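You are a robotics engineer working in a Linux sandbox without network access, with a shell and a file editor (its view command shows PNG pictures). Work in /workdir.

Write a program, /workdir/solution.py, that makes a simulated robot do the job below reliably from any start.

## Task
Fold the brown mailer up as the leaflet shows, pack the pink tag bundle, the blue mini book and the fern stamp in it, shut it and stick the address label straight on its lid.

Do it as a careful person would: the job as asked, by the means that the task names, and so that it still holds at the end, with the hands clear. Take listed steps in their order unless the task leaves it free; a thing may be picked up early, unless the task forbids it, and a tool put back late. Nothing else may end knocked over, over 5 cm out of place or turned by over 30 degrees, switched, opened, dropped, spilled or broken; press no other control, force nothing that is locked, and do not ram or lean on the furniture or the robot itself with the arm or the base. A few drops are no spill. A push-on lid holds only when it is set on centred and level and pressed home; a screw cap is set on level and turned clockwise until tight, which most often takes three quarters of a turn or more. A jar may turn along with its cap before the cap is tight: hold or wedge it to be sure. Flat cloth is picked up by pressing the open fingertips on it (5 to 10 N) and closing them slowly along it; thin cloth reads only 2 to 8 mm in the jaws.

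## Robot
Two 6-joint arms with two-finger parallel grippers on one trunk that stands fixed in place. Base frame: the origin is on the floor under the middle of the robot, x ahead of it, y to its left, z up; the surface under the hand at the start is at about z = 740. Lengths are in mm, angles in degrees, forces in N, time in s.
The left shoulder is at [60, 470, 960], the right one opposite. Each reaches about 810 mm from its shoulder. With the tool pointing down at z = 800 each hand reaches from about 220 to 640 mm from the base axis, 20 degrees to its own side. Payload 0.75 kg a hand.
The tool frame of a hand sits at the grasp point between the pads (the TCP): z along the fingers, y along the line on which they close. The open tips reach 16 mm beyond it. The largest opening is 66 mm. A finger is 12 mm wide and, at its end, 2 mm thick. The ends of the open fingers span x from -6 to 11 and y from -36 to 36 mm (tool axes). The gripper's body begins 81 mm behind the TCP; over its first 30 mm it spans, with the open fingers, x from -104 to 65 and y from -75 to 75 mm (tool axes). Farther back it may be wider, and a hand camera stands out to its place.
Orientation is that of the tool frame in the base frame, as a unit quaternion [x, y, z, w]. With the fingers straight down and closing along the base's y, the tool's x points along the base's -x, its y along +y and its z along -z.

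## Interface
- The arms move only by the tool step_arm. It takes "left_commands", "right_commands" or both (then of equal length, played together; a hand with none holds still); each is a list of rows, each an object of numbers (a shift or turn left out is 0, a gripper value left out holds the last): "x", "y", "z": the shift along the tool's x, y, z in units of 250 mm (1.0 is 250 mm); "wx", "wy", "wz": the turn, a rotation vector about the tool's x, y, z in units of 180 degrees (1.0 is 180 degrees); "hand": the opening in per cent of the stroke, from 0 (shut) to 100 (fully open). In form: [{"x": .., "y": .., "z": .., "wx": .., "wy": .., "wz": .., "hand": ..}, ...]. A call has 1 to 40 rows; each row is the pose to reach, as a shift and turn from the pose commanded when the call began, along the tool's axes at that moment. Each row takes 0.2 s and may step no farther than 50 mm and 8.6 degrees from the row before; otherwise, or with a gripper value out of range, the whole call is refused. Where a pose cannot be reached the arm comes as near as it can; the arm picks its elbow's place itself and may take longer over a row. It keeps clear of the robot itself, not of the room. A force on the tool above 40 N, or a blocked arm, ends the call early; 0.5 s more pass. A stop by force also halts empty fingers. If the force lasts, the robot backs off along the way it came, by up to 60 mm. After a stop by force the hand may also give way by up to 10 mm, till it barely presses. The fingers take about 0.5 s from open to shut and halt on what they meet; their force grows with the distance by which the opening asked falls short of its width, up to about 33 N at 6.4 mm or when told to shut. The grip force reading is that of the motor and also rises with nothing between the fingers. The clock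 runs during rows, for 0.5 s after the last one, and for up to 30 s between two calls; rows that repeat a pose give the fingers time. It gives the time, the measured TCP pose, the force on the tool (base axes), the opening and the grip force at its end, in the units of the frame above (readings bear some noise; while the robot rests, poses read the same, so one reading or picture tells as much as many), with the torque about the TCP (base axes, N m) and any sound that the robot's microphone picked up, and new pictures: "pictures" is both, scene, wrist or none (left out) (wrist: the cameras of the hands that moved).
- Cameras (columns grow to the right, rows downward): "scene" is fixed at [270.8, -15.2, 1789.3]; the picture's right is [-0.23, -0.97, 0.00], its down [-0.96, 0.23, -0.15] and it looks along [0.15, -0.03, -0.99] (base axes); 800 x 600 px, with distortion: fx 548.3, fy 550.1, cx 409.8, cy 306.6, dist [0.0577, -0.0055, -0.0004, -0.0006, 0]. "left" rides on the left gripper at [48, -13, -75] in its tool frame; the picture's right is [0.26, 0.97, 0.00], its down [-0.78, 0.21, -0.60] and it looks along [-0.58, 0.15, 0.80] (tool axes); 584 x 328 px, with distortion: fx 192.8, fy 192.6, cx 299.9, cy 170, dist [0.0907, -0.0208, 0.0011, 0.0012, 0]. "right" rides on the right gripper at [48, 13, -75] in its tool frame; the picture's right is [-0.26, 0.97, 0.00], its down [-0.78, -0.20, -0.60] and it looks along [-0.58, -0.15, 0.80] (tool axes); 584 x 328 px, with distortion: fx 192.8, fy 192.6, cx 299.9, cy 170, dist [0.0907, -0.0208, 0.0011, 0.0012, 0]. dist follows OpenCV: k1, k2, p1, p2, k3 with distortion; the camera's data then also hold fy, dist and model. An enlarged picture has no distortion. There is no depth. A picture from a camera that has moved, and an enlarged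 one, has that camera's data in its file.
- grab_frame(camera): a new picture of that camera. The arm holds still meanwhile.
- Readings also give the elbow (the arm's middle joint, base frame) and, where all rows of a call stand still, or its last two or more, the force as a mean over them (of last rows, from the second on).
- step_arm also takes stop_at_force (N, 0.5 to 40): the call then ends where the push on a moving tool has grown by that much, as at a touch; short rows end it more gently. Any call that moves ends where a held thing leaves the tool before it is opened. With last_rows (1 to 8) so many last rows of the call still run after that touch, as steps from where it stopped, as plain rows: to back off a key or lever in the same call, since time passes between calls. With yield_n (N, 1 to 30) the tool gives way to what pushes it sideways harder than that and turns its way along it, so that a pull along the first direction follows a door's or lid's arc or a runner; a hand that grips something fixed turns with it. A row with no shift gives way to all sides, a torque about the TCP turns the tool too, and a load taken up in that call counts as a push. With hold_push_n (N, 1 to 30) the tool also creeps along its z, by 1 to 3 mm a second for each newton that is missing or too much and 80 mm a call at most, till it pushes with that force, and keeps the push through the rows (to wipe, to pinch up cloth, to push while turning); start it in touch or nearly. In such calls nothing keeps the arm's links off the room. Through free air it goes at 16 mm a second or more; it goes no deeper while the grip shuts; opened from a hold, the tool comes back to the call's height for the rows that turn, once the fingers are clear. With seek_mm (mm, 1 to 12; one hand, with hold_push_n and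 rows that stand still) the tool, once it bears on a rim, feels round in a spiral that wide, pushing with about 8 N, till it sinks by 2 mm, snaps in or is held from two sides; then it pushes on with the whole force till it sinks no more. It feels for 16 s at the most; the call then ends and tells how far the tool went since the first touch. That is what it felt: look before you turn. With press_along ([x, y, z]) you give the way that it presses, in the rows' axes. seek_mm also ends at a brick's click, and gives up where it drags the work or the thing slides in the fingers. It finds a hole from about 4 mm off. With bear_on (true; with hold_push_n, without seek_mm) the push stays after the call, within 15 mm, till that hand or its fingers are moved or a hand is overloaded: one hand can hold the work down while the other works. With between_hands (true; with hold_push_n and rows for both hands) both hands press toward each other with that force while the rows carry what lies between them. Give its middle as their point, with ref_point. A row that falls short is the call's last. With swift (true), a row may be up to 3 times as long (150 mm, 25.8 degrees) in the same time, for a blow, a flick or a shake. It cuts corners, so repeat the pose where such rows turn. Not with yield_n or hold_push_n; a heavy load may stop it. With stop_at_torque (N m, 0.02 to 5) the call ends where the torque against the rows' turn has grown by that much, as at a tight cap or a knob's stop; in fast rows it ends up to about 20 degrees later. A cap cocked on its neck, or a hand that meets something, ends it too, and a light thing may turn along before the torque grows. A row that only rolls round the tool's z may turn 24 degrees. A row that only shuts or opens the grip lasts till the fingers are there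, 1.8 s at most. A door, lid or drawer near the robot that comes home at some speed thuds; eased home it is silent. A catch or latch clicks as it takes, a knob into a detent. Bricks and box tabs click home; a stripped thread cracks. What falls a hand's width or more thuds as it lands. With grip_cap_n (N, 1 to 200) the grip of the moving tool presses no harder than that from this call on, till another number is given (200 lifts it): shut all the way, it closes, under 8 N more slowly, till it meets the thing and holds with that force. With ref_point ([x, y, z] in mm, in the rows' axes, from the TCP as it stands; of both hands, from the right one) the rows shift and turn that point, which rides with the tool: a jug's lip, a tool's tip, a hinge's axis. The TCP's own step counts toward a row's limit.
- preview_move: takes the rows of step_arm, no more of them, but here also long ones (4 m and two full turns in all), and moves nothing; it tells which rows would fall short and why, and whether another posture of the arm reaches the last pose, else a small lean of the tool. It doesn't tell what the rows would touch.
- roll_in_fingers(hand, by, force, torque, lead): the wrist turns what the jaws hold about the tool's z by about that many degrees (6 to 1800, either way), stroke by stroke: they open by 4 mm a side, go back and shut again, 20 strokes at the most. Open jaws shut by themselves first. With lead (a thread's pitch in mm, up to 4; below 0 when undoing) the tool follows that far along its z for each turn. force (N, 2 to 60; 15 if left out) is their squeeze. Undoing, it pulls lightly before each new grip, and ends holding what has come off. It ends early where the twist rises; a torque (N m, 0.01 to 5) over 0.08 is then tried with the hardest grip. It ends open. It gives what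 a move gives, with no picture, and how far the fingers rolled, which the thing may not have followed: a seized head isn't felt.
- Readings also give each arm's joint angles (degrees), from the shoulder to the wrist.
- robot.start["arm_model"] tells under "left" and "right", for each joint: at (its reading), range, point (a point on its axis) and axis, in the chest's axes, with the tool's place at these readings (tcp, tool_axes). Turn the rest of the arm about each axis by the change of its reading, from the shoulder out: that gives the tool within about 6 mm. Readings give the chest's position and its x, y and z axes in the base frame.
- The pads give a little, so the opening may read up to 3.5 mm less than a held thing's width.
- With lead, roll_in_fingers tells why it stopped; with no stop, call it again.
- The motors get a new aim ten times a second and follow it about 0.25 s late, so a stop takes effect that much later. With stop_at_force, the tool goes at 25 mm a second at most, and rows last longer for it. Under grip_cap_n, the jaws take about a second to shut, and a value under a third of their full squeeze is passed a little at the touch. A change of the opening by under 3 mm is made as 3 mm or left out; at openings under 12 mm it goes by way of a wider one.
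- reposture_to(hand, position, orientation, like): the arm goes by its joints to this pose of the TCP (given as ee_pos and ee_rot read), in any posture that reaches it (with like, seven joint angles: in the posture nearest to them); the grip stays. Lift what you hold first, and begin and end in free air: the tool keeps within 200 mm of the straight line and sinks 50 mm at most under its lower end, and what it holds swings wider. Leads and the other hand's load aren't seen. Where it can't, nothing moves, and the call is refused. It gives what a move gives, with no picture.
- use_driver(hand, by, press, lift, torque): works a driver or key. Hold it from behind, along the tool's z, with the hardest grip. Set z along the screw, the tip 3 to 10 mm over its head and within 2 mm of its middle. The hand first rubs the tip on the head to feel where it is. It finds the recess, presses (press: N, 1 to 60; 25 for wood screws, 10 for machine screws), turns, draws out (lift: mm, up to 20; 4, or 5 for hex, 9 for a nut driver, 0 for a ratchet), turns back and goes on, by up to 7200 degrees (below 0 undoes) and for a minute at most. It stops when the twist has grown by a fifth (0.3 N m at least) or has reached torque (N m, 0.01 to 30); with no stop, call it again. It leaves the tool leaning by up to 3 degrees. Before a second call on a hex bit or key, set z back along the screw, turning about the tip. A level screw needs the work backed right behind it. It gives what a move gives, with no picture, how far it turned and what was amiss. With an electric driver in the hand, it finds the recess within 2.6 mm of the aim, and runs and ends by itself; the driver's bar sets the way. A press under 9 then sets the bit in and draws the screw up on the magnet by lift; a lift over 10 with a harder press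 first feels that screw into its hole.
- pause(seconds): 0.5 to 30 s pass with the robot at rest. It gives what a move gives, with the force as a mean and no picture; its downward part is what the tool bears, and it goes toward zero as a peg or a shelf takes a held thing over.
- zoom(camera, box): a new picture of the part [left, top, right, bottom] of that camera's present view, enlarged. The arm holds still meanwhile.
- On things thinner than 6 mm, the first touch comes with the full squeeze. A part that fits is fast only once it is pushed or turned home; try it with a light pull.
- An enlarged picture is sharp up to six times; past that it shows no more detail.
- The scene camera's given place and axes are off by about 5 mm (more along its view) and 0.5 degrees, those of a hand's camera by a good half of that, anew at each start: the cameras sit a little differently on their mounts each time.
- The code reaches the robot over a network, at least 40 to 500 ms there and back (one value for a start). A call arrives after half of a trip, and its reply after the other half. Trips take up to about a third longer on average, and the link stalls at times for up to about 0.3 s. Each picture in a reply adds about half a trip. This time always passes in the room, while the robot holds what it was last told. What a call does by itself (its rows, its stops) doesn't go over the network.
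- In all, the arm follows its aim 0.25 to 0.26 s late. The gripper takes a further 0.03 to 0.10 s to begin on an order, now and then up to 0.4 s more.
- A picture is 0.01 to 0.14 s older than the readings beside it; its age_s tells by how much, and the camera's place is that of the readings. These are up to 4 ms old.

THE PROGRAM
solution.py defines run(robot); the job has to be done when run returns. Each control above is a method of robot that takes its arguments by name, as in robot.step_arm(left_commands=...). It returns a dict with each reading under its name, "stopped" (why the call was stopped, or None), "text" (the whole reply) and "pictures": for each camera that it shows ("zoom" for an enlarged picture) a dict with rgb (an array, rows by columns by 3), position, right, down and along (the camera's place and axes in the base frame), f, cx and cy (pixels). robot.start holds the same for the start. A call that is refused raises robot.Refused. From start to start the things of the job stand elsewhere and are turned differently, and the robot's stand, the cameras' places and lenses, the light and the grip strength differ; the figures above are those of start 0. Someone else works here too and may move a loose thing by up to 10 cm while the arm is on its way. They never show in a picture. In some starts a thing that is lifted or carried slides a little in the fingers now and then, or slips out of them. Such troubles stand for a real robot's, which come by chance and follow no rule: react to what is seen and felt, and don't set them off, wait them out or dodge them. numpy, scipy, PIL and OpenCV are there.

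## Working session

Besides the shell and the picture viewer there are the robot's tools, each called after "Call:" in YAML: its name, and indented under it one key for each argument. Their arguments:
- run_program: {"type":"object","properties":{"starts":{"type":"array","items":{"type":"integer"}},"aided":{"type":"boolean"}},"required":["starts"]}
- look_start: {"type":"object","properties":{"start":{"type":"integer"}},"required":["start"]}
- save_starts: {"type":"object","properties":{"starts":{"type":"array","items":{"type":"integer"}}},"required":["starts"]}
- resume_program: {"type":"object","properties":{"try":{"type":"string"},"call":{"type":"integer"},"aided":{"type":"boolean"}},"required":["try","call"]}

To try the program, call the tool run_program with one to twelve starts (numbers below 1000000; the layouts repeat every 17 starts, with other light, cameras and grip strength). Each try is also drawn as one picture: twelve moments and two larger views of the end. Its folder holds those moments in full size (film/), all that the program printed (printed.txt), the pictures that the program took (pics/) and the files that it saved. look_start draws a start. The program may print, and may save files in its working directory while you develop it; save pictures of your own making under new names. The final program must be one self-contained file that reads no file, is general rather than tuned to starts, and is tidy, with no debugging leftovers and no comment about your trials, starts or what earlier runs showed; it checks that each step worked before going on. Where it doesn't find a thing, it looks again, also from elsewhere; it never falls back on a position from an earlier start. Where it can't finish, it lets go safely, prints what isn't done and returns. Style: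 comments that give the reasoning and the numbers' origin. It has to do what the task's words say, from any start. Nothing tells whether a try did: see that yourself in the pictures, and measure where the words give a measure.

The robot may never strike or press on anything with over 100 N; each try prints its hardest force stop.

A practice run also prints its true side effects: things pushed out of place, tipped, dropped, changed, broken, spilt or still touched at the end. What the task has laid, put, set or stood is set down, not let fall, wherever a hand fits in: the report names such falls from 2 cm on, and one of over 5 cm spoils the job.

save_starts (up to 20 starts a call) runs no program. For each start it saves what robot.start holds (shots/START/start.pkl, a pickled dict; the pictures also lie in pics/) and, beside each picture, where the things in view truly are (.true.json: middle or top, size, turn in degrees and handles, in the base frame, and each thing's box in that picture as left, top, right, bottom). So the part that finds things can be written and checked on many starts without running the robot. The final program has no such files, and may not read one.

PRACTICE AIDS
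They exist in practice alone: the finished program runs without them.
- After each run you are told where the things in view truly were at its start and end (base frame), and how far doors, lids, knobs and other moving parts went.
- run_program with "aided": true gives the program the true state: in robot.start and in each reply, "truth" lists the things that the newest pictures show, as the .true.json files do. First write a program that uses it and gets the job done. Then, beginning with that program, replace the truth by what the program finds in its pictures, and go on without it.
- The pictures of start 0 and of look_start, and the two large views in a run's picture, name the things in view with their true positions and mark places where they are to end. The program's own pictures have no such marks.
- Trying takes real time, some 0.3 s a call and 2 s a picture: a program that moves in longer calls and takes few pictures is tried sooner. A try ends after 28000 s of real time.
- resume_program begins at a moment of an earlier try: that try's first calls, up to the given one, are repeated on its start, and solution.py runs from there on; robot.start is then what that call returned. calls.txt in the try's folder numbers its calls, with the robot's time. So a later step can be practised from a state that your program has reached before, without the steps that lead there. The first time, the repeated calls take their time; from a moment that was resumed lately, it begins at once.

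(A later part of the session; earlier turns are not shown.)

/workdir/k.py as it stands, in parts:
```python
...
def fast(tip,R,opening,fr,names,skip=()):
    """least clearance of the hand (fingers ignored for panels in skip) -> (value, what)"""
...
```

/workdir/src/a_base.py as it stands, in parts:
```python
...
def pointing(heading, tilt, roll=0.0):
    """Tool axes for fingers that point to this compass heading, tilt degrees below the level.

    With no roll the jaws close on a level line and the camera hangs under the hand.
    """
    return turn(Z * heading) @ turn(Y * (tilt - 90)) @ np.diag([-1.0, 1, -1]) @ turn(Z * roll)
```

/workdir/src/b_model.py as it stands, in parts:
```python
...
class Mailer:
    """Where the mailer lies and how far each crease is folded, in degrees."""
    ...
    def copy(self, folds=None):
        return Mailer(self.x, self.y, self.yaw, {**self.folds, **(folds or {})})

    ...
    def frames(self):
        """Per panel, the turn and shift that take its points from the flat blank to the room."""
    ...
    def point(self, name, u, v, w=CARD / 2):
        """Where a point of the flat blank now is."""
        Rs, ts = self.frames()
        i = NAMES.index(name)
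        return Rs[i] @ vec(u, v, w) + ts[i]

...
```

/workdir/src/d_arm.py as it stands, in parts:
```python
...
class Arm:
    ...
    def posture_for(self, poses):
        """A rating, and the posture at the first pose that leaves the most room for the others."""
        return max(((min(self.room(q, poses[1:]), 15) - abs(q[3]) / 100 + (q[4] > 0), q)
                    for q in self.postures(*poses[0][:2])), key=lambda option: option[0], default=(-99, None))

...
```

```bash
cd /workdir; awk '$1>=536 && $1<=600' runs/050_start4/trace.txt | cut -c1-170; echo; grep -v NOTE runs/050_start11/printed.txt | grep -v '^$' | cut -c1-170 | sed -n '30,75p'
```

```text
538 roll_strip:1284 l tip [-11. 219.  67.] miss [-0.5 -0.6 -0.2] F [ 0. -1.  2.] w 40.0
539 roll_strip:1285 l tip [-8. 66. 41.] miss [ 1.7 -0.8  2.1] F [-4.  7.  3.] w 60.8
540 leave:838 r tip [   1. -291.  234.] miss [ 0.6 -0.7 -1. ] F [-0.  1. -3.] w 0.0
542 watch:894 r tip [   0. -290.  234.] miss [-0.7 -0.2 -1.2] F [ 2. -0.  0.] w 65.9
545 roll_strip:1290 l tip [-10.  77.  25.] miss [ 0.1 -2.8  3.1] F [-3.  5.  2.] w 33.1
546 settle:559 l tip [-10.  79.  23.] miss [-0.4 -0.6  0.8] F [-1. -2.  4.] w 33.3
547 settle:559 l tip [-10.  80.  21.] miss [ 0.   0.5 -0.9] F [-1. -0.  5.] w 33.3
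548 settle:559 l tip [-10.  80.  21.] miss [-0.3  0.3 -0.9] F [ 4. -7. -0.] w 33.3
549 roll_strip:1292 l tip [-10.  92.  21.] miss [-0.4  1.9  0.8] F [ 2. -3. -1.] w 8.6
550 roll_strip:1296 l tip [-11.  93.  20.] miss [-1.1  2.5  0.4] F [-1.  1.  2.] w 9.0
551 roll_strip:1296 l tip [-11.  94.  11.] miss [-1.4  4.3 -7.5] F [ 1. -1. 14.] w 8.8
552 roll_strip:1296 l tip [-12.  96.   3.] miss [ -1.8   6.2 -12.8] F [ 3. -6. 14.] w 8.8
553 roll_strip:1303 l tip [-10.  74.  29.] miss [-0.3  3.5 -5.2] F [ 3. -7. -4.] w 53.3
556 roll_strip:1290 l tip [-10.  82.  18.] miss [ 0.3  2.2 -4. ] F [ 1. -0.  0.] w 32.0
557 settle:559 l tip [-11.  82.  20.] miss [-1.2  2.3 -2.3] F [ 2. -2. -4.] w 32.0
558 settle:559 l tip [-10.  79.  23.] miss [-0.2 -0.1  0.3] F [ 1. -3. -4.] w 32.0
559 roll_strip:1292 l tip [-11.  91.  21.] miss [-1.2  0.6  0.9] F [ 3. -7.  0.] w 8.5
560 roll_strip:1296 l tip [-13.  94.  15.] miss [-2.7  4.  -5.2] F [-2.  5.  5.] w 8.5
561 roll_strip:1296 l tip [-12.  94.  15.] miss [-2.3  4.  -3.2] F [-3.  4. 17.] w 8.5
562 roll_strip:1296 l tip [-12.  94.  11.] miss [-2.   4.1 -4.6] F [-2.  4. 20.] w 8.6
563 roll_strip:1303 l tip [-10.  72.  34.] miss [-0.   1.8 -1. ] F [ 5. -7. -4.] w 52.7
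566 roll_strip:1290 l tip [-10.  81.  23.] miss [0.2 1.  0.2] F [-3.  6.  3.] w 36.4
567 settle:559 l tip [-10.  81.  20.] miss [-0.2  1.4 -2.3] F [ 1. -1.  2.] w 33.3
568 settle:559 l tip [-11.  81.  22.] miss [-0.8  1.5 -0.6] F [ 1. -1. -4.] w 33.5
569 settle:559 l tip [-9. 79. 23.] miss [ 1.  -0.2  0.7] F [ 0.  1. -5.] w 33.5
570 roll_strip:1292 l tip [-10.  90.  21.] miss [-0.3 -0.5  1.2] F [ 3. -7. -3.] w 8.5
571 roll_strip:1296 l tip [-10.  90.  20.] miss [ 0.3  0.4 -0.1] F [-2.  3. 11.] w 8.5
572 roll_strip:1296 l tip [-9. 91. 17.] miss [ 0.6  0.9 -0.7] F [-1.  1. 18.] w 8.6
573 roll_strip:1296 l tip [-9. 90. 12.] miss [ 0.7  0.4 -3.7] F [ 2. -2. 17.] w 8.8
574 roll_strip:1303 l tip [-11.  72.  32.] miss [-1.2  2.4 -2.8] F [ 4. -7. -3.] w 53.1
577 roll_strip:1290 l tip [-10.  81.  22.] miss [-0.3  1.  -0.6] F [-4.  7.  3.] w 36.2
578 settle:559 l tip [-11.  80.  22.] miss [-0.6  0.2 -0.2] F [-4.  7.  3.] w 32.9
579 roll_strip:1292 l tip [-10.  90.  19.] miss [ 0.3  0.4 -1.3] F [ 3. -6.  0.] w 8.1
580 roll_strip:1296 l tip [-8. 92. 19.] miss [ 2.   1.6 -1.4] F [-3.  5.  8.] w 8.6
581 roll_strip:1296 l tip [-8. 92. 16.] miss [ 2.3  1.8 -2.4] F [-3.  4. 15.] w 8.6
582 roll_strip:1296 l tip [-9. 93.  7.] miss [ 1.4  2.7 -8.8] F [ 3. -2. 10.] w 8.8
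583 roll_strip:1303 l tip [-10.  71.  34.] miss [-0.2  0.8 -0.3] F [ 5. -7. -4.] w 52.6
586 roll_strip:1290 l tip [-10.  79.  24.] miss [-0.1 -0.   1.6] F [-3.  7.  2.] w 33.3
587 settle:559 l tip [-9. 80. 22.] miss [ 0.9  0.  -0.2] F [-3.  6.  3.] w 33.3
588 roll_strip:1292 l tip [-11.  91.  18.] miss [-0.5  0.7 -1.7] F [ 5. -7. -0.] w 8.5
589 roll_strip:1296 l tip [-9. 92. 18.] miss [ 1.4  2.2 -2.3] F [-3.  5.  9.] w 8.5
590 roll_strip:1296 l tip [-8. 92. 16.] miss [ 1.8  2.3 -1.9] F [-2.  3. 18.] w 8.5
591 roll_strip:1296 l tip [-8. 92. 12.] miss [ 1.9  1.6 -3.7] F [ 1.  1. 19.] w 8.8
592 roll_strip:1303 l tip [-11.  71.  32.] miss [-1.3  0.8 -2.4] F [ 4. -7. -4.] w 52.6
595 roll_strip:1290 l tip [-9. 78. 22.] miss [ 1.1 -1.4 -0.1] F [-4.  6.  3.] w 33.1
596 settle:559 l tip [-9. 79. 22.] miss [ 0.7 -0.8 -0.1] F [ 5. -7. -0.] w 33.1
597 settle:559 l tip [-9. 79. 23.] miss [ 0.6 -0.6  0.4] F [ 6. -7. -2.] w 33.1
598 roll_strip:1292 l tip [-11.  91.  21.] miss [-1.2  0.7  0.5] F [ 3. -6.  0.] w 8.5
599 roll_strip:1296 l tip [-11.  91.  20.] miss [-1.2  1.  -0.1] F [-4.  6. 13.] w 8.5
600 roll_strip:1296 l tip [-10.  91.  18.] miss [-0.5  1.   0.2] F [-2.  4. 19.] w 8.6

333 526s fold_box: F=84 B=84 lid=-2 FeL=-10 BeL=-5? wL=6 FeR=-10? BeR=-5 @282,35,-13.8
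  FAILED at 334 bend_back:1174>move:1768>move:493>plan:486
the left hand cannot reach [421. 108. 818.]; letting go and looking again
345 539s fold_box: F=84 B=84 lid=-2 FeL=-10 BeL=-5? wL=6 FeR=-10? BeR=-5 @282,35,-13.8
  FAILED at 346 bend_back:1174>move:1768>move:493>plan:486
the left hand cannot reach [421. 108. 818.]; letting go and looking again
357 551s fold_box: F=84 B=84 lid=-2 FeL=-10 BeL=-5? wL=6 FeR=-10? BeR=-5 @282,35,-13.8
376 582s slide<fold_box: F=85 B=79 FeL=-10 BeL=-5 wL=6 FeR=-10? BeR=-5? @319,52,-1.8
382 591s moved<hold<fold_ear: F=85 B=79 FeL=-10? BeL=-5? wL=6 FeR=-8 BeR=-5 @319,53,-1.8
392 612s nudge_ear<fold_ear<fold_box: F=85 B=73 FeL=-10? BeL=61 wL=6? FeR=-8 BeR=-5 @319,53,-1.8
412 662s fold_ear<fold_box: F=85 B=84 FeL=-10? BeL=86 wL=6? FeR=-8 BeR=-5 @320,53,-1.8
431 714s fold_ear<fold_box: F=86 B=83 FeL=83 BeL=86? wL=6? FeR=-8 BeR=-5 @318,53,-1.8
438 724s moved<hold<fold_ear: F=88 B=84 FeL=83 BeL=86 wL=6? FeR=-8 BeR=-5 @318,53,-1.8
449 751s nudge_ear<fold_ear<fold_box: F=86 B=75 FeL=83 BeL=86 wL=2 FeR=-8? BeR=61 @318,53,-1.8
471 803s fold_ear<fold_box: F=86 B=83 FeL=83 BeL=86 wL=2 FeR=-8? BeR=78 @320,53,-0.8
492 857s fold_ear<fold_box: F=87 B=83 FeL=83 BeL=86 wL=2 FeR=86 BeR=78? @321,53,-0.8
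499 868s moved<hold<hook: F=87 B=83 FeL=83 BeL=86 wL=2? FeR=86 BeR=78 @321,53,-0.8
  510 peek hook [-4, 0, -2] F=87 B=82 FeL=83 BeL=86 oL=14 tL=30 iL=12 FeR=86 BeR=78 @320,59,-0.8 tilt 0
520 905s hook<build_side<fold_box: F=89 B=82 lid=-3 FeL=83 BeL=86 wL=2 tL=11 FeR=86? BeR=78? @320,59,-0.8
528 917s moved<hold<build_side: F=87 B=82 FeL=83 BeL=86 wL=2? tL=11? FeR=86 BeR=78 @320,59,-0.8
545 947s curl_strip<build_side<fold_box: F=84 B=81 FeL=83 BeL=86 wL=2? oL=50? tL=5? iL=20? FeR=86 BeR=78 @319,62,0.2
553 968s roll_strip<build_side<fold_box: F=83 B=81 FeL=89 BeL=93 wL=2 oL=89 tL=73 iL=48 FeR=86 BeR=78? @319,62,0.2
564 981s roll_strip<build_side<fold_box: F=83 B=83 FeL=89 BeL=89 wL=2 oL=87 tL=52 iL=88 FeR=86 BeR=78? @315,65,-0.8 tilt 9
572 992s roll_strip<build_side<fold_box: F=83 B=83 FeL=89 BeL=89 wL=2 oL=87 tL=52 iL=85 FeR=86 BeR=78? @318,67,-0.8 tilt 2
582 1005s roll_strip<build_side<fold_box: F=83 B=83 FeL=89 BeL=89 wL=2 oL=86 tL=51 iL=84 FeR=86 BeR=78? @323,66,-0.8
593 1018s roll_strip<build_side<fold_box: F=83 B=83 FeL=89 BeL=89 wL=2 oL=86 tL=51 iL=84 FeR=86 BeR=78? @329,67,-0.8
601 1028s roll_strip<build_side<fold_box: F=83 B=83 FeL=89 BeL=89 wL=2 oL=87 tL=51 iL=85 FeR=86 BeR=78? @334,68,-0.8 tilt 2
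609 1040s roll_strip<build_side<fold_box: F=83 B=83 FeL=89 BeL=89 wL=2 oL=86 tL=50 iL=85 FeR=85 BeR=78? @344,69,-0.8
617 1051s roll_strip<build_side<fold_box: F=83 B=83 FeL=89 BeL=89 wL=2 oL=87 tL=52 iL=85 FeR=85 BeR=78? @351,71,-0.8 tilt 3
  FAILED at 617 build_side:1314>roll_strip:1305
the tabs of the left wall do not click home; letting go and looking again
628 1061s fold_box: F=84 B=82 lid=-2 FeL=83 BeL=86 wL=2 oL=51 tL=40 iL=67 FeR=85? BeR=78? @352,57,1.2
636 1073s moved<hold<build_side: F=83 B=81 FeL=83 BeL=86 wL=2? oL=51? tL=40? iL=67? FeR=85 BeR=77 @352,57,1.2
  FAILED at 639 build_side:1314>roll_strip:1285>move:1768>move:513
stopped in row 26 (left hand): the force on the tool passed its limit at 40 N (the readings are from after the stop); the commanded pose is now the measured one; letting 
653 1103s fold_box: F=89 B=85 lid=-2 FeL=84 BeL=87 wL=2 oL=51 tL=46 iL=42 FeR=85? BeR=77? @352,57,1.2
660 1113s moved<hold<build_side: F=87 B=84 FeL=84 BeL=87 wL=2? oL=51? tL=46? iL=42? FeR=85 BeR=77 @352,57,1.2
  FAILED at 663 build_side:1314>roll_strip:1285>move:1768>move:513
stopped in row 26 (left hand): the force on the tool passed its limit at 45 N (the readings are from after the stop); the commanded pose is now the measured one; letting 
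677 1144s fold_box: F=86 B=83 FeL=84 BeL=87? wL=2 oL=52 tL=45 iL=41 FeR=85 BeR=77? @357,41,1.2
685 1155s moved<hold<build_side: F=85 B=82 FeL=84 BeL=87 wL=2? oL=52? tL=45? iL=41? FeR=85 BeR=77 @357,41,1.2
  FAILED at 688 build_side:1314>roll_strip:1285>move:1768>move:513
stopped in row 27 (left hand): the force on the tool passed its limit at 40 N (the readings are from after the stop); the commanded pose is now the measured one; letting 
702 1185s fold_box: F=84 B=81 FeL=84 BeL=87? wL=2 oL=52 tL=45 iL=42 FeR=85 BeR=77? @358,33,1.2
Stopped: stopped in row 27 (left hand): the force on the tool passed its limit at 40 N (the readings are from after the stop); the commanded pose is now the measured one.
```

```bash
cd /workdir; awk '$1>=545 && $1<=620' runs/050_start11/trace.txt | cut -c1-170; ls runs/050_start4/pics | sed -n '200,300p' | tr '\n' ' '; grep -n -i -B2 -A12 "def pinch\|def deep\|def roll" lib1.py | head -120
```

```text
547 roll_strip:1284 l tip [-12. 220.  67.] miss [-0.8  0.6 -0.2] F [ 1. -1.  2.] w 39.7
548 roll_strip:1285 l tip [-6. 66. 41.] miss [ 1.5 -1.4  1.7] F [-2.  5.  4.] w 60.9
549 leave:838 r tip [  -0. -334.  234.] miss [-0.7 -2.1 -0.9] F [4. 4. 0.] w 0.0
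551 watch:894 r tip [  -0. -333.  234.] miss [-0.7 -0.7 -1.5] F [ 5.  1. -2.] w 65.8
554 roll_strip:1290 l tip [-9. 78. 24.] miss [ 0.5 -1.9  1.5] F [-3.  4.  3.] w 33.1
555 settle:559 l tip [-12.  80.  22.] miss [-1.7  0.6 -0.7] F [ 0. -1.  3.] w 33.1
556 settle:559 l tip [-12.  81.  21.] miss [-1.5  1.1 -1.1] F [ 1. -3. -2.] w 33.1
557 settle:559 l tip [-9. 80. 22.] miss [ 1.4  0.1 -0.3] F [-1. -0.  0.] w 33.3
558 roll_strip:1292 l tip [-9. 90. 21.] miss [1.4 0.5 1.1] F [ 4. -5. -0.] w 8.1
559 roll_strip:1296 l tip [-8. 91. 21.] miss [1.5 1.2 1.4] F [ 4. -5.  3.] w 8.7
560 roll_strip:1296 l tip [-9. 93. 15.] miss [ 1.3  3.1 -3.2] F [ 0. -2. 13.] w 9.0
561 roll_strip:1296 l tip [-10.  95.   9.] miss [-0.   4.8 -7.2] F [ 1. -3. 12.] w 9.0
562 roll_strip:1303 l tip [-10.  71.  34.] miss [ 0.   1.4 -0.9] F [ 4. -5. -4.] w 53.4
565 roll_strip:1290 l tip [-9. 80. 22.] miss [ 0.8  0.4 -0.1] F [-4.  5.  2.] w 36.5
566 roll_strip:1292 l tip [-10.  91.  20.] miss [-0.1  1.4 -0.3] F [ 4. -4. -3.] w 8.1
567 roll_strip:1296 l tip [-9. 92. 19.] miss [ 1.1  2.1 -0.8] F [-2.  4. 10.] w 8.7
568 roll_strip:1296 l tip [-8. 92. 16.] miss [ 1.6  2.3 -2.2] F [-2.  2. 13.] w 8.7
569 roll_strip:1296 l tip [-9. 92. 11.] miss [ 1.4  2.5 -5.1] F [ 1. -1. 14.] w 9.0
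570 roll_strip:1303 l tip [-9. 71. 33.] miss [ 0.7  1.1 -1.2] F [ 2. -5. -3.] w 53.1
573 roll_strip:1290 l tip [-9. 80. 22.] miss [ 1.   0.8 -0.4] F [-3.  4.  3.] w 33.1
574 settle:559 l tip [-9. 81. 22.] miss [ 0.8  1.1 -0.4] F [ 4. -4. -4.] w 33.1
575 settle:559 l tip [-11.  80.  23.] miss [-0.5  0.1  0.3] F [ 0.  0. -4.] w 33.1
576 roll_strip:1292 l tip [-11.  88.  21.] miss [-1.1 -1.6  1.3] F [ 2. -5.  0.] w 8.4
577 roll_strip:1296 l tip [-10.  90.  21.] miss [-0.1 -0.4  1. ] F [-2.  4. 14.] w 8.4
578 roll_strip:1296 l tip [-10.  90.  21.] miss [-0.1 -0.4  3. ] F [-4.  4. 23.] w 8.4
579 roll_strip:1296 l tip [-10.  90.  20.] miss [ 0.2 -0.3  3.6] F [-5.  6. 29.] w 8.4
580 roll_strip:1303 l tip [-11.  69.  34.] miss [-0.6 -1.  -0.8] F [ 4. -4. -3.] w 52.5
583 roll_strip:1290 l tip [-11.  78.  22.] miss [-0.6 -1.1 -0.7] F [-3.  4.  2.] w 36.0
584 settle:559 l tip [-11.  81.  22.] miss [-1.1  2.  -0.7] F [ 5. -5. -4.] w 33.3
585 settle:559 l tip [-11.  80.  22.] miss [-1.   0.5 -0.7] F [-4.  5.  2.] w 33.3
586 settle:559 l tip [-11.  80.  22.] miss [-1.   0.5 -0.4] F [ 5. -5. -4.] w 33.3
587 roll_strip:1292 l tip [-10.  89.  21.] miss [-0.4 -0.9  1. ] F [ 2. -4. -2.] w 8.7
588 roll_strip:1296 l tip [-9. 91. 21.] miss [0.7 1.1 1.1] F [-3.  5. 13.] w 8.4
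589 roll_strip:1296 l tip [-10.  91.  20.] miss [0.4 1.2 1.6] F [-1.  4. 23.] w 8.7
590 roll_strip:1296 l tip [-9. 91. 16.] miss [0.9 1.  0.2] F [-2.  4. 23.] w 8.7
591 roll_strip:1303 l tip [-10.  71.  35.] miss [-0.  1.  0.] F [ 4. -5. -2.] w 52.5
594 roll_strip:1290 l tip [-10.  79.  22.] miss [ 0.2 -0.2  0.1] F [-3.  5.  2.] w 35.4
595 roll_strip:1292 l tip [-10.  91.  19.] miss [-0.4  1.4 -0.6] F [ 3. -5. -3.] w 8.1
596 roll_strip:1296 l tip [-10.  92.  19.] miss [ 0.4  2.  -1. ] F [-2.  3. 10.] w 8.7
597 roll_strip:1296 l tip [-9. 92. 15.] miss [ 1.1  2.4 -2.5] F [-1.  2. 13.] w 9.0
598 roll_strip:1296 l tip [-9. 93. 11.] miss [ 0.9  2.7 -5.1] F [ 1. -2. 13.] w 9.0
599 roll_strip:1303 l tip [-11.  71.  34.] miss [-0.8  0.9 -0.6] F [ 3. -5. -3.] w 52.8
602 roll_strip:1290 l tip [-10.  79.  23.] miss [-0.2 -0.5  0.5] F [-3.  4.  1.] w 35.7
603 roll_strip:1292 l tip [-10.  90.  21.] miss [-0.3 -0.1  0.6] F [ 4. -5.  0.] w 8.4
604 roll_strip:1296 l tip [-10.  92.  20.] miss [0.2 1.5 0.1] F [-3.  5. 12.] w 8.4
605 roll_strip:1296 l tip [-10.  92.  20.] miss [0.4 1.7 2.1] F [-4.  6. 23.] w 8.4
606 roll_strip:1296 l tip [-9. 92. 18.] miss [0.7 1.8 2. ] F [-4.  5. 26.] w 8.4
607 roll_strip:1303 l tip [-9. 72. 35.] miss [1.  2.4 0.2] F [ 2. -3. -3.] w 52.5
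610 roll_strip:1290 l tip [-10.  79.  22.] miss [-0.2 -0.2 -0.1] F [-3.  3.  2.] w 35.4
611 roll_strip:1292 l tip [-11.  91.  20.] miss [-0.7  0.7 -0. ] F [ 4. -4. -0.] w 8.1
612 roll_strip:1296 l tip [-10.  91.  19.] miss [ 0.2  1.4 -0.5] F [-3.  2.  9.] w 8.7
613 roll_strip:1296 l tip [-10.  91.  16.] miss [ 0.2  1.2 -2.1] F [-1.  0. 13.] w 8.7
614 roll_strip:1296 l tip [-10.  92.  11.] miss [ 0.4  1.7 -5.5] F [ 1. -1. 13.] w 9.0
615 roll_strip:1303 l tip [-11.  71.  35.] miss [-0.7  1.3  0.4] F [ 4. -5. -3.] w 52.8
618 let_go:866 l tip [-19.  71.  35.] miss [-1.8  2.1  0.4] F [ 1. -3. -3.] w 52.8
619 ungrip:847 l tip [-19.  72.  35.] miss [-1.2  2.8  0.3] F [ 3. -4. -2.] w 65.8
620 leave:838 l tip [-36. 290. 234.] miss [-1.6  0.5 -0.7] F [ 4. -1.  1.] w 65.8
353_zoom.png 354_zoom.json 354_zoom.png 355_scene.json 355_scene.png 356_left.json 356_left.png 357_right.json 357_right.png 373_zoom.json 373_zoom.png 374_zoom.json 374_zoom.png 375_zoom.json 375_zoom.png 392_zoom.json 392_zoom.png 393_zoom.json 393_zoom.png 394_zoom.json 394_zoom.png 401_zoom.json 401_zoom.png 402_zoom.json 402_zoom.png 411_zoom.json 411_zoom.png 412_zoom.json 412_zoom.png 434_zoom.json 434_zoom.png 435_zoom.json 435_zoom.png 452_zoom.json 452_zoom.png 453_zoom.json 453_zoom.png 459_zoom.json 459_zoom.png 471_zoom.json 471_zoom.png 472_zoom.json 472_zoom.png 494_zoom.json 494_zoom.png 495_zoom.json 495_zoom.png 508_zoom.json 508_zoom.png 509_zoom.json 509_zoom.png 528_zoom.json 528_zoom.png 529_zoom.json 529_zoom.png 530_zoom.json 530_zoom.png 536_zoom.json 536_zoom.png 537_zoom.json 537_zoom.png 545_scene.json 545_scene.png 546_left.json 546_left.png 547_right.json 547_right.png 555_zoom.json 555_zoom.png 556_zoom.json 556_zoom.png 557_zoom.json 557_zoom.png 564_zoom.json 564_zoom.png 565_zoom.json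 565_zoom.png 581_zoom.json 581_zoom.png 582_zoom.json 582_zoom.png 583_scene.json 583_scene.png 584_left.json 584_left.png 585_right.json 585_right.png 592_zoom.json 592_zoom.png 593_zoom.json 593_zoom.png 603_zoom.json 603_zoom.png 604_zoom.json 604_zoom.png 613_zoom.json 613_zoom.png 614_zoom.json 614_zoom.png 625_zoom.json 625_zoom.png 172-        D=lambda *a:s.D(arm,*a); U=lambda v,w,t,o=100:D(v,w,t,o,-1)
173-        return [U(200,170,85,60),U(200,70,82,60),U(165,70,80,60),U(125,88,76,80),U(100,98,72),U(82,100,68),U(65,98,65),U(42,88,62),D(96,45,64,100),D(96,30,72,92)]
174:    def roll(s,arm,other):
175-        bot=s.bot; k='RL'[arm.sign>0]; D=lambda *a:s.D(arm,*a); P=s.path2b(arm)
176-        s.leave(arm); s.enter(arm,P[0][1],60,P); bot.move({arm:P[:2]}); bot.move({arm:P[2:]},step=8); s.rep('2b',arm,arm.side)
177-        s.unhold(other); s.look(); s.ck('rolled'+k)
178-        bot.clicks=0
179-        for attempt in range(4):
180-            bot.move({arm:[D(96,29,82,67),D(96,22,89,50)]},step=6); bot.settle(arm); s.rep('2c %.1f'%arm.width,arm,arm.side)
181-            bot.move({arm:[D(90,20,89-5*(attempt>0),0),(),(),(),(),()]},step=6,grip_cap_n=15 if attempt<2 else 30); s.rep('pinch %.1f'%arm.width,arm,arm.side)
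182-            if arm.width<10.2 and not bot.clicks:
183-                p,R,_=D(90,20,89,0)
184-                for dz,f in ((0,8),(2,14),(4,20)):
185-                    bot.move({arm:[(p-dz*Z,R,0,-f*Z),(),()]},step=3,grip_cap_n=10); s.rep('down %.1f'%arm.width,arm,arm.side)
186-                    if bot.clicks: break
```

```bash
cd /workdir
head -c 600 t5.py; cat > t9.py <<'E'
exec(open('k.py').read())
import itertools
# back ear push: best attitudes per angle
names=['front','back','lid','flap','wing L','front ear L','front ear R','back ear L','back ear R']
for fe in (-15,88):
  print('front ear',fe)
  for a in (-15,30,60,90,120,140,155):
    out=[]
    for B in (84,):
      M=Mailer(322,-20,0,{'front':88,'back':B,'front ear L':fe,'front ear R':fe,'back ear L':a,'back ear R':-15,'lid':-2}); fr=M.frames()
      tip=M.point('back ear L',61.5+22,137.7,-4)
      for roll in (0,90,-90,180,45,-45):
        best=max((fast(tip,pointing(h,t,roll),0,fr,names,skip=('back ear L',))+(h,t,roll) for h in range(-140,-10,8) for t in range(24,80,6)))
        out.append('%.0f %s h%d t%d r%d'%best)
    print(a,' | '.join(out))
E
time python3 t9.py
```

```text
import glob,pickle,json,sys,time
exec(''.join(open(f).read() for f in sorted(glob.glob('src/*.py'))))
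from util import grid
def layout(k):
    T=json.load(open(f'shots/{k}/pics/000_scene.true.json'))
    if isinstance(T,dict): T=[v for v in T.values() if isinstance(v,list)][0]
    for c in('left','right'):
        U=json.load(open(f'shots/{k}/pics/000_{c}.true.json'))
        if isinstance(U,dict): U=[v for v in U.values() if isinstance(v,list)][0]
        T+=U
    return {t['name']:t for t in T}
if __name__=='__main__':
  ims=[]
  for k in range(17):
    T=layout(k); im=np.full((330,480,3),25front ear -15
-15 12 knob>wing L h-20 t36 r0 | 16 finger>back ear L h-140 t42 r90 | 15 rail>wing L h-20 t42 r-90 | 8 finger>back ear L h-140 t48 r180 | 19 finger>back ear L h-140 t42 r45 | 14 finger>back ear L h-140 t42 r-45
30 22 table h-60 t36 r0 | 19 table h-76 t36 r90 | 19 table h-68 t36 r-90 | 9 table h-84 t42 r180 | 19 finger>back ear L h-76 t42 r45 | 17 table h-84 t36 r-45
60 29 table h-76 t42 r0 | 25 cam>wing L h-84 t42 r90 | 29 finger>back ear L h-84 t42 r-90 | 17 finger>back ear L h-76 t48 r180 | 21 rail>wing L h-76 t42 r45 | 19 table h-68 t36 r-45
90 25 table h-84 t36 r0 | 16 cam>wing L h-84 t36 r90 | 22 table h-84 t36 r-90 | 21 rail>wing L h-76 t48 r180 | 19 knob>front ear L h-76 t36 r45 | 8 table h-76 t30 r-45
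120 13 table h-84 t30 r0 | 12 cam>wing L h-52 t60 r90 | 12 cam>front ear L h-76 t36 r-90 | 15 knob>front ear L h-52 t60 r180 | 14 rail>front ear L h-36 t60 r45 | 4 cam>front h-12 t60 r-45
140 11 rail>wing L h-84 t30 r0 | 14 rail>lid h-28 t66 r90 | 10 finger>back ear L h-28 t66 r-90 | 7 finger>back ear L h-36 t66 r180 | 10 rail>front h-28 t60 r45 | 0 cam>front ear L h-36 t54 r-45
155 10 rail>wing L h-76 t30 r0 | 6 rail>lid h-12 t66 r90 | 7 table h-68 t30 r-90 | 7 cam>lid h-12 t66 r180 | 6 rail>front h-20 t60 r45 | 0 rail>front h-12 t42 r-45
front ear 88
-15 11 knob>wing L h-28 t36 r0 | 16 finger>back ear L h-140 t42 r90 | 15 table h-28 t36 r-90 | 8 finger>back ear L h-140 t48 r180 | 19 finger>back ear L h-140 t42 r45 | 14 finger>back ear L h-140 t42 r-45
30 22 table h-60 t36 r0 | 19 table h-76 t36 r90 | 19 table h-68 t36 r-90 | 9 table h-84 t42 r180 | 19 finger>back ear L h-76 t42 r45 | 17 table h-84 t36 r-45
60 29 table h-68 t42 r0 | 25 cam>wing L h-84 t42 r90 | 29 finger>back ear L h-84 t42 r-90 | 17 finger>back ear L h-76 t48 r180 | 25 knob>front ear L h-68 t42 r45 | 19 table h-52 t36 r-45
90 18 finger>front ear L h-92 t36 r0 | 16 finger>front ear L h-84 t36 r90 | 16 knob>wing L h-100 t36 r-90 | 12 table h-84 t42 r180 | 18 finger>front ear L h-76 t36 r45 | 11 knob>wing L h-68 t36 r-45
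120 10 base>wing L h-100 t30 r0 | 7 cam>wing L h-84 t30 r90 | 9 table h-100 t30 r-90 | 5 rail>wing L h-84 t42 r180 | 1 rail>wing L h-84 t30 r45 | 1 finger>front ear L h-12 t60 r-45
140 9 finger>front ear L h-84 t30 r0 | 10 finger>front ear L h-36 t66 r90 | 8 finger>front ear L h-28 t66 r-90 | 10 finger>front ear L h-44 t60 r180 | 7 cam>front ear L h-12 t66 r45 | 0 cam>front h-20 t60 r-45
155 9 finger>front ear L h-76 t30 r0 | 7 cam>wing L h-44 t54 r90 | 7 table h-84 t30 r-90 | 8 knob>front ear L h-44 t54 r180 | 4 cam>front ear L h-12 t66 r45 | 0 rail>front h-12 t42 r-45
real	0m8.979s
user	0m9.037s
sys	0m0.072s
```

```bash
cd /workdir; cat > t9.py <<'E'
exec(open('k.py').read())
names=['front','back','lid','flap','wing L','front ear L','front ear R','back ear L','back ear R']
for a in (70,78,85,95,110,130,145,157):
    M=Mailer(322,-20,0,{'front':88,'back':a,'front ear L':-15,'front ear R':-15,'back ear L':-8,'back ear R':-8,'lid':-2-max(0,a-148)*1.3,'wing L':5}); fr=M.frames()
    out=[]
    for v,r in((72,55),(80,45)):
      tip=M.point('back',61.5+r,v,-3)
      for roll in (0,-90,90,180):
        best=max((fast(tip,pointing(h,t,roll),0,fr,names,skip=('back',))+(h,t,roll) for h in range(-135,-90,5) for t in range(16,80,6)))
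        out.append('%.0f %s h%d t%d r%d'%best)
    h,t,r=[np.interp(a,(85,110,150),x) for x in ((-135,-130,-120),(24,36,58),(60,55,50))]
    print(a,fast(M.point('back',61.5+r,72,-3),pointing(h,t),0,fr,names,skip=('back',)),' | '.join(out))
for y0 in(-115,-60,-20,20,60):
  for x0,yaw in((322,0),(305,-7),(305,7)):
    M=Mailer(x0,y0,yaw); res=[]
    for arm in(L,Rr):
        P=[]
        for a,back in((78,40),(78,0),(110,0),(155,0)):
            h,t,r=[np.interp(a,(85,110,150),x) for x in ((-135,-130,-120),(24,36,58),(60,55,50))]
            R=M.R@pointing(arm.sign*h,t); P.append((M.copy({'back':a}).point('back',61.5+r,arm.sign*72,-3-back/5)-back*R[:,2],R))
        res.append(round(arm.posture_for(P)[0]))
    print(y0,x0,yaw,res)
E
time python3 t9.py
```

```text
70 (np.float64(0.0), 'knob>wing L') 1 knob>wing L h-135 t22 r0 | 2 finger>wing L h-135 t16 r-90 | 3 table h-135 t16 r90 | 0 rail>wing L h-105 t34 r180 | 0 knob>wing L h-135 t28 r0 | 0 rail>wing L h-135 t22 r-90 | 0 finger>back ear L h-130 t22 r90 | 0 finger>back ear L h-95 t52 r180
78 (np.float64(2.536110985748101), 'finger>wing L') 4 finger>back ear L h-135 t22 r0 | 4 finger>back ear L h-135 t16 r-90 | 6 finger>back ear L h-135 t16 r90 | 0 rail>wing L h-100 t40 r180 | 2 finger>back ear L h-135 t16 r0 | 1 finger>back ear L h-135 t28 r-90 | 1 finger>back ear L h-135 t22 r90 | 0 finger>lid h-115 t52 r180
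85 (np.float64(4.974872838968824), 'finger>wing L') 6 finger>back ear L h-135 t16 r0 | 5 finger>back ear L h-135 t16 r-90 | 8 table h-135 t16 r90 | 2 finger>wing L h-135 t28 r180 | 4 finger>back ear L h-135 t16 r0 | 1 finger>back ear L h-95 t28 r-90 | 4 finger>back ear L h-135 t22 r90 | 0 rail>wing L h-105 t52 r180
95 (np.float64(6.552899962291669), 'finger>wing L') 8 finger>back ear L h-135 t16 r0 | 7 finger>back ear L h-135 t16 r-90 | 10 finger>back ear L h-135 t22 r90 | 6 table h-135 t28 r180 | 7 table h-135 t16 r0 | 4 finger>back ear L h-135 t22 r-90 | 8 finger>back ear L h-135 t22 r90 | 3 finger>back ear L h-135 t34 r180
110 (np.float64(9.054481509793957), 'finger>back ear L') 11 finger>back ear L h-135 t34 r0 | 9 finger>back ear L h-135 t34 r-90 | 13 finger>back ear L h-135 t34 r90 | 11 finger>back ear L h-135 t34 r180 | 10 finger>back ear L h-135 t34 r0 | 8 finger>back ear L h-135 t34 r-90 | 11 finger>back ear L h-135 t34 r90 | 9 table h-135 t34 r180
130 (np.float64(9.427189432422942), 'finger>back ear L') 15 finger>back ear L h-135 t52 r0 | 13 finger>back ear L h-135 t52 r-90 | 16 finger>back ear L h-135 t52 r90 | 15 finger>back ear L h-135 t52 r180 | 14 finger>back ear L h-135 t58 r0 | 13 finger>back ear L h-135 t58 r-90 | 15 finger>back ear L h-135 t58 r90 | 14 finger>back ear L h-135 t58 r180
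145 (np.float64(11.450397587021762), 'finger>back ear L') 18 finger>back ear L h-135 t64 r0 | 17 finger>back ear L h-135 t64 r-90 | 19 finger>back ear L h-135 t64 r90 | 19 finger>back ear L h-135 t64 r180 | 18 finger>back ear L h-135 t70 r0 | 17 finger>back ear L h-135 t70 r-90 | 20 finger>back ear L h-135 t70 r90 | 18 finger>lid h-135 t70 r180
157 (np.float64(12.955331903367126), 'finger>back ear L') 20 finger>back ear L h-135 t70 r0 | 20 finger>back ear L h-135 t70 r-90 | 21 finger>back ear L h-135 t70 r90 | 21 finger>back ear L h-135 t70 r180 | 21 knob>front h-135 t76 r0 | 20 finger>back ear L h-135 t76 r-90 | 22 finger>back ear L h-135 t76 r90 | 21 finger>back ear L h-135 t76 r180
-115 322 0 [-99, 14]
-115 305 -7 [-99, 15]
-115 305 7 [6, 11]
-60 322 0 [-99, 12]
-60 305 -7 [-99, 15]
-60 305 7 [13, 7]
-20 322 0 [4, 9]
-20 305 -7 [-99, 15]
-20 305 7 [15, 3]
20 322 0 [8, 4]
20 305 -7 [3, 15]
20 305 7 [15, -99]
60 322 0 [12, -99]
60 305 -7 [7, 13]
60 305 7 [15, -99]
real	0m5.038s
user	0m5.150s
sys	0m0.044s
```

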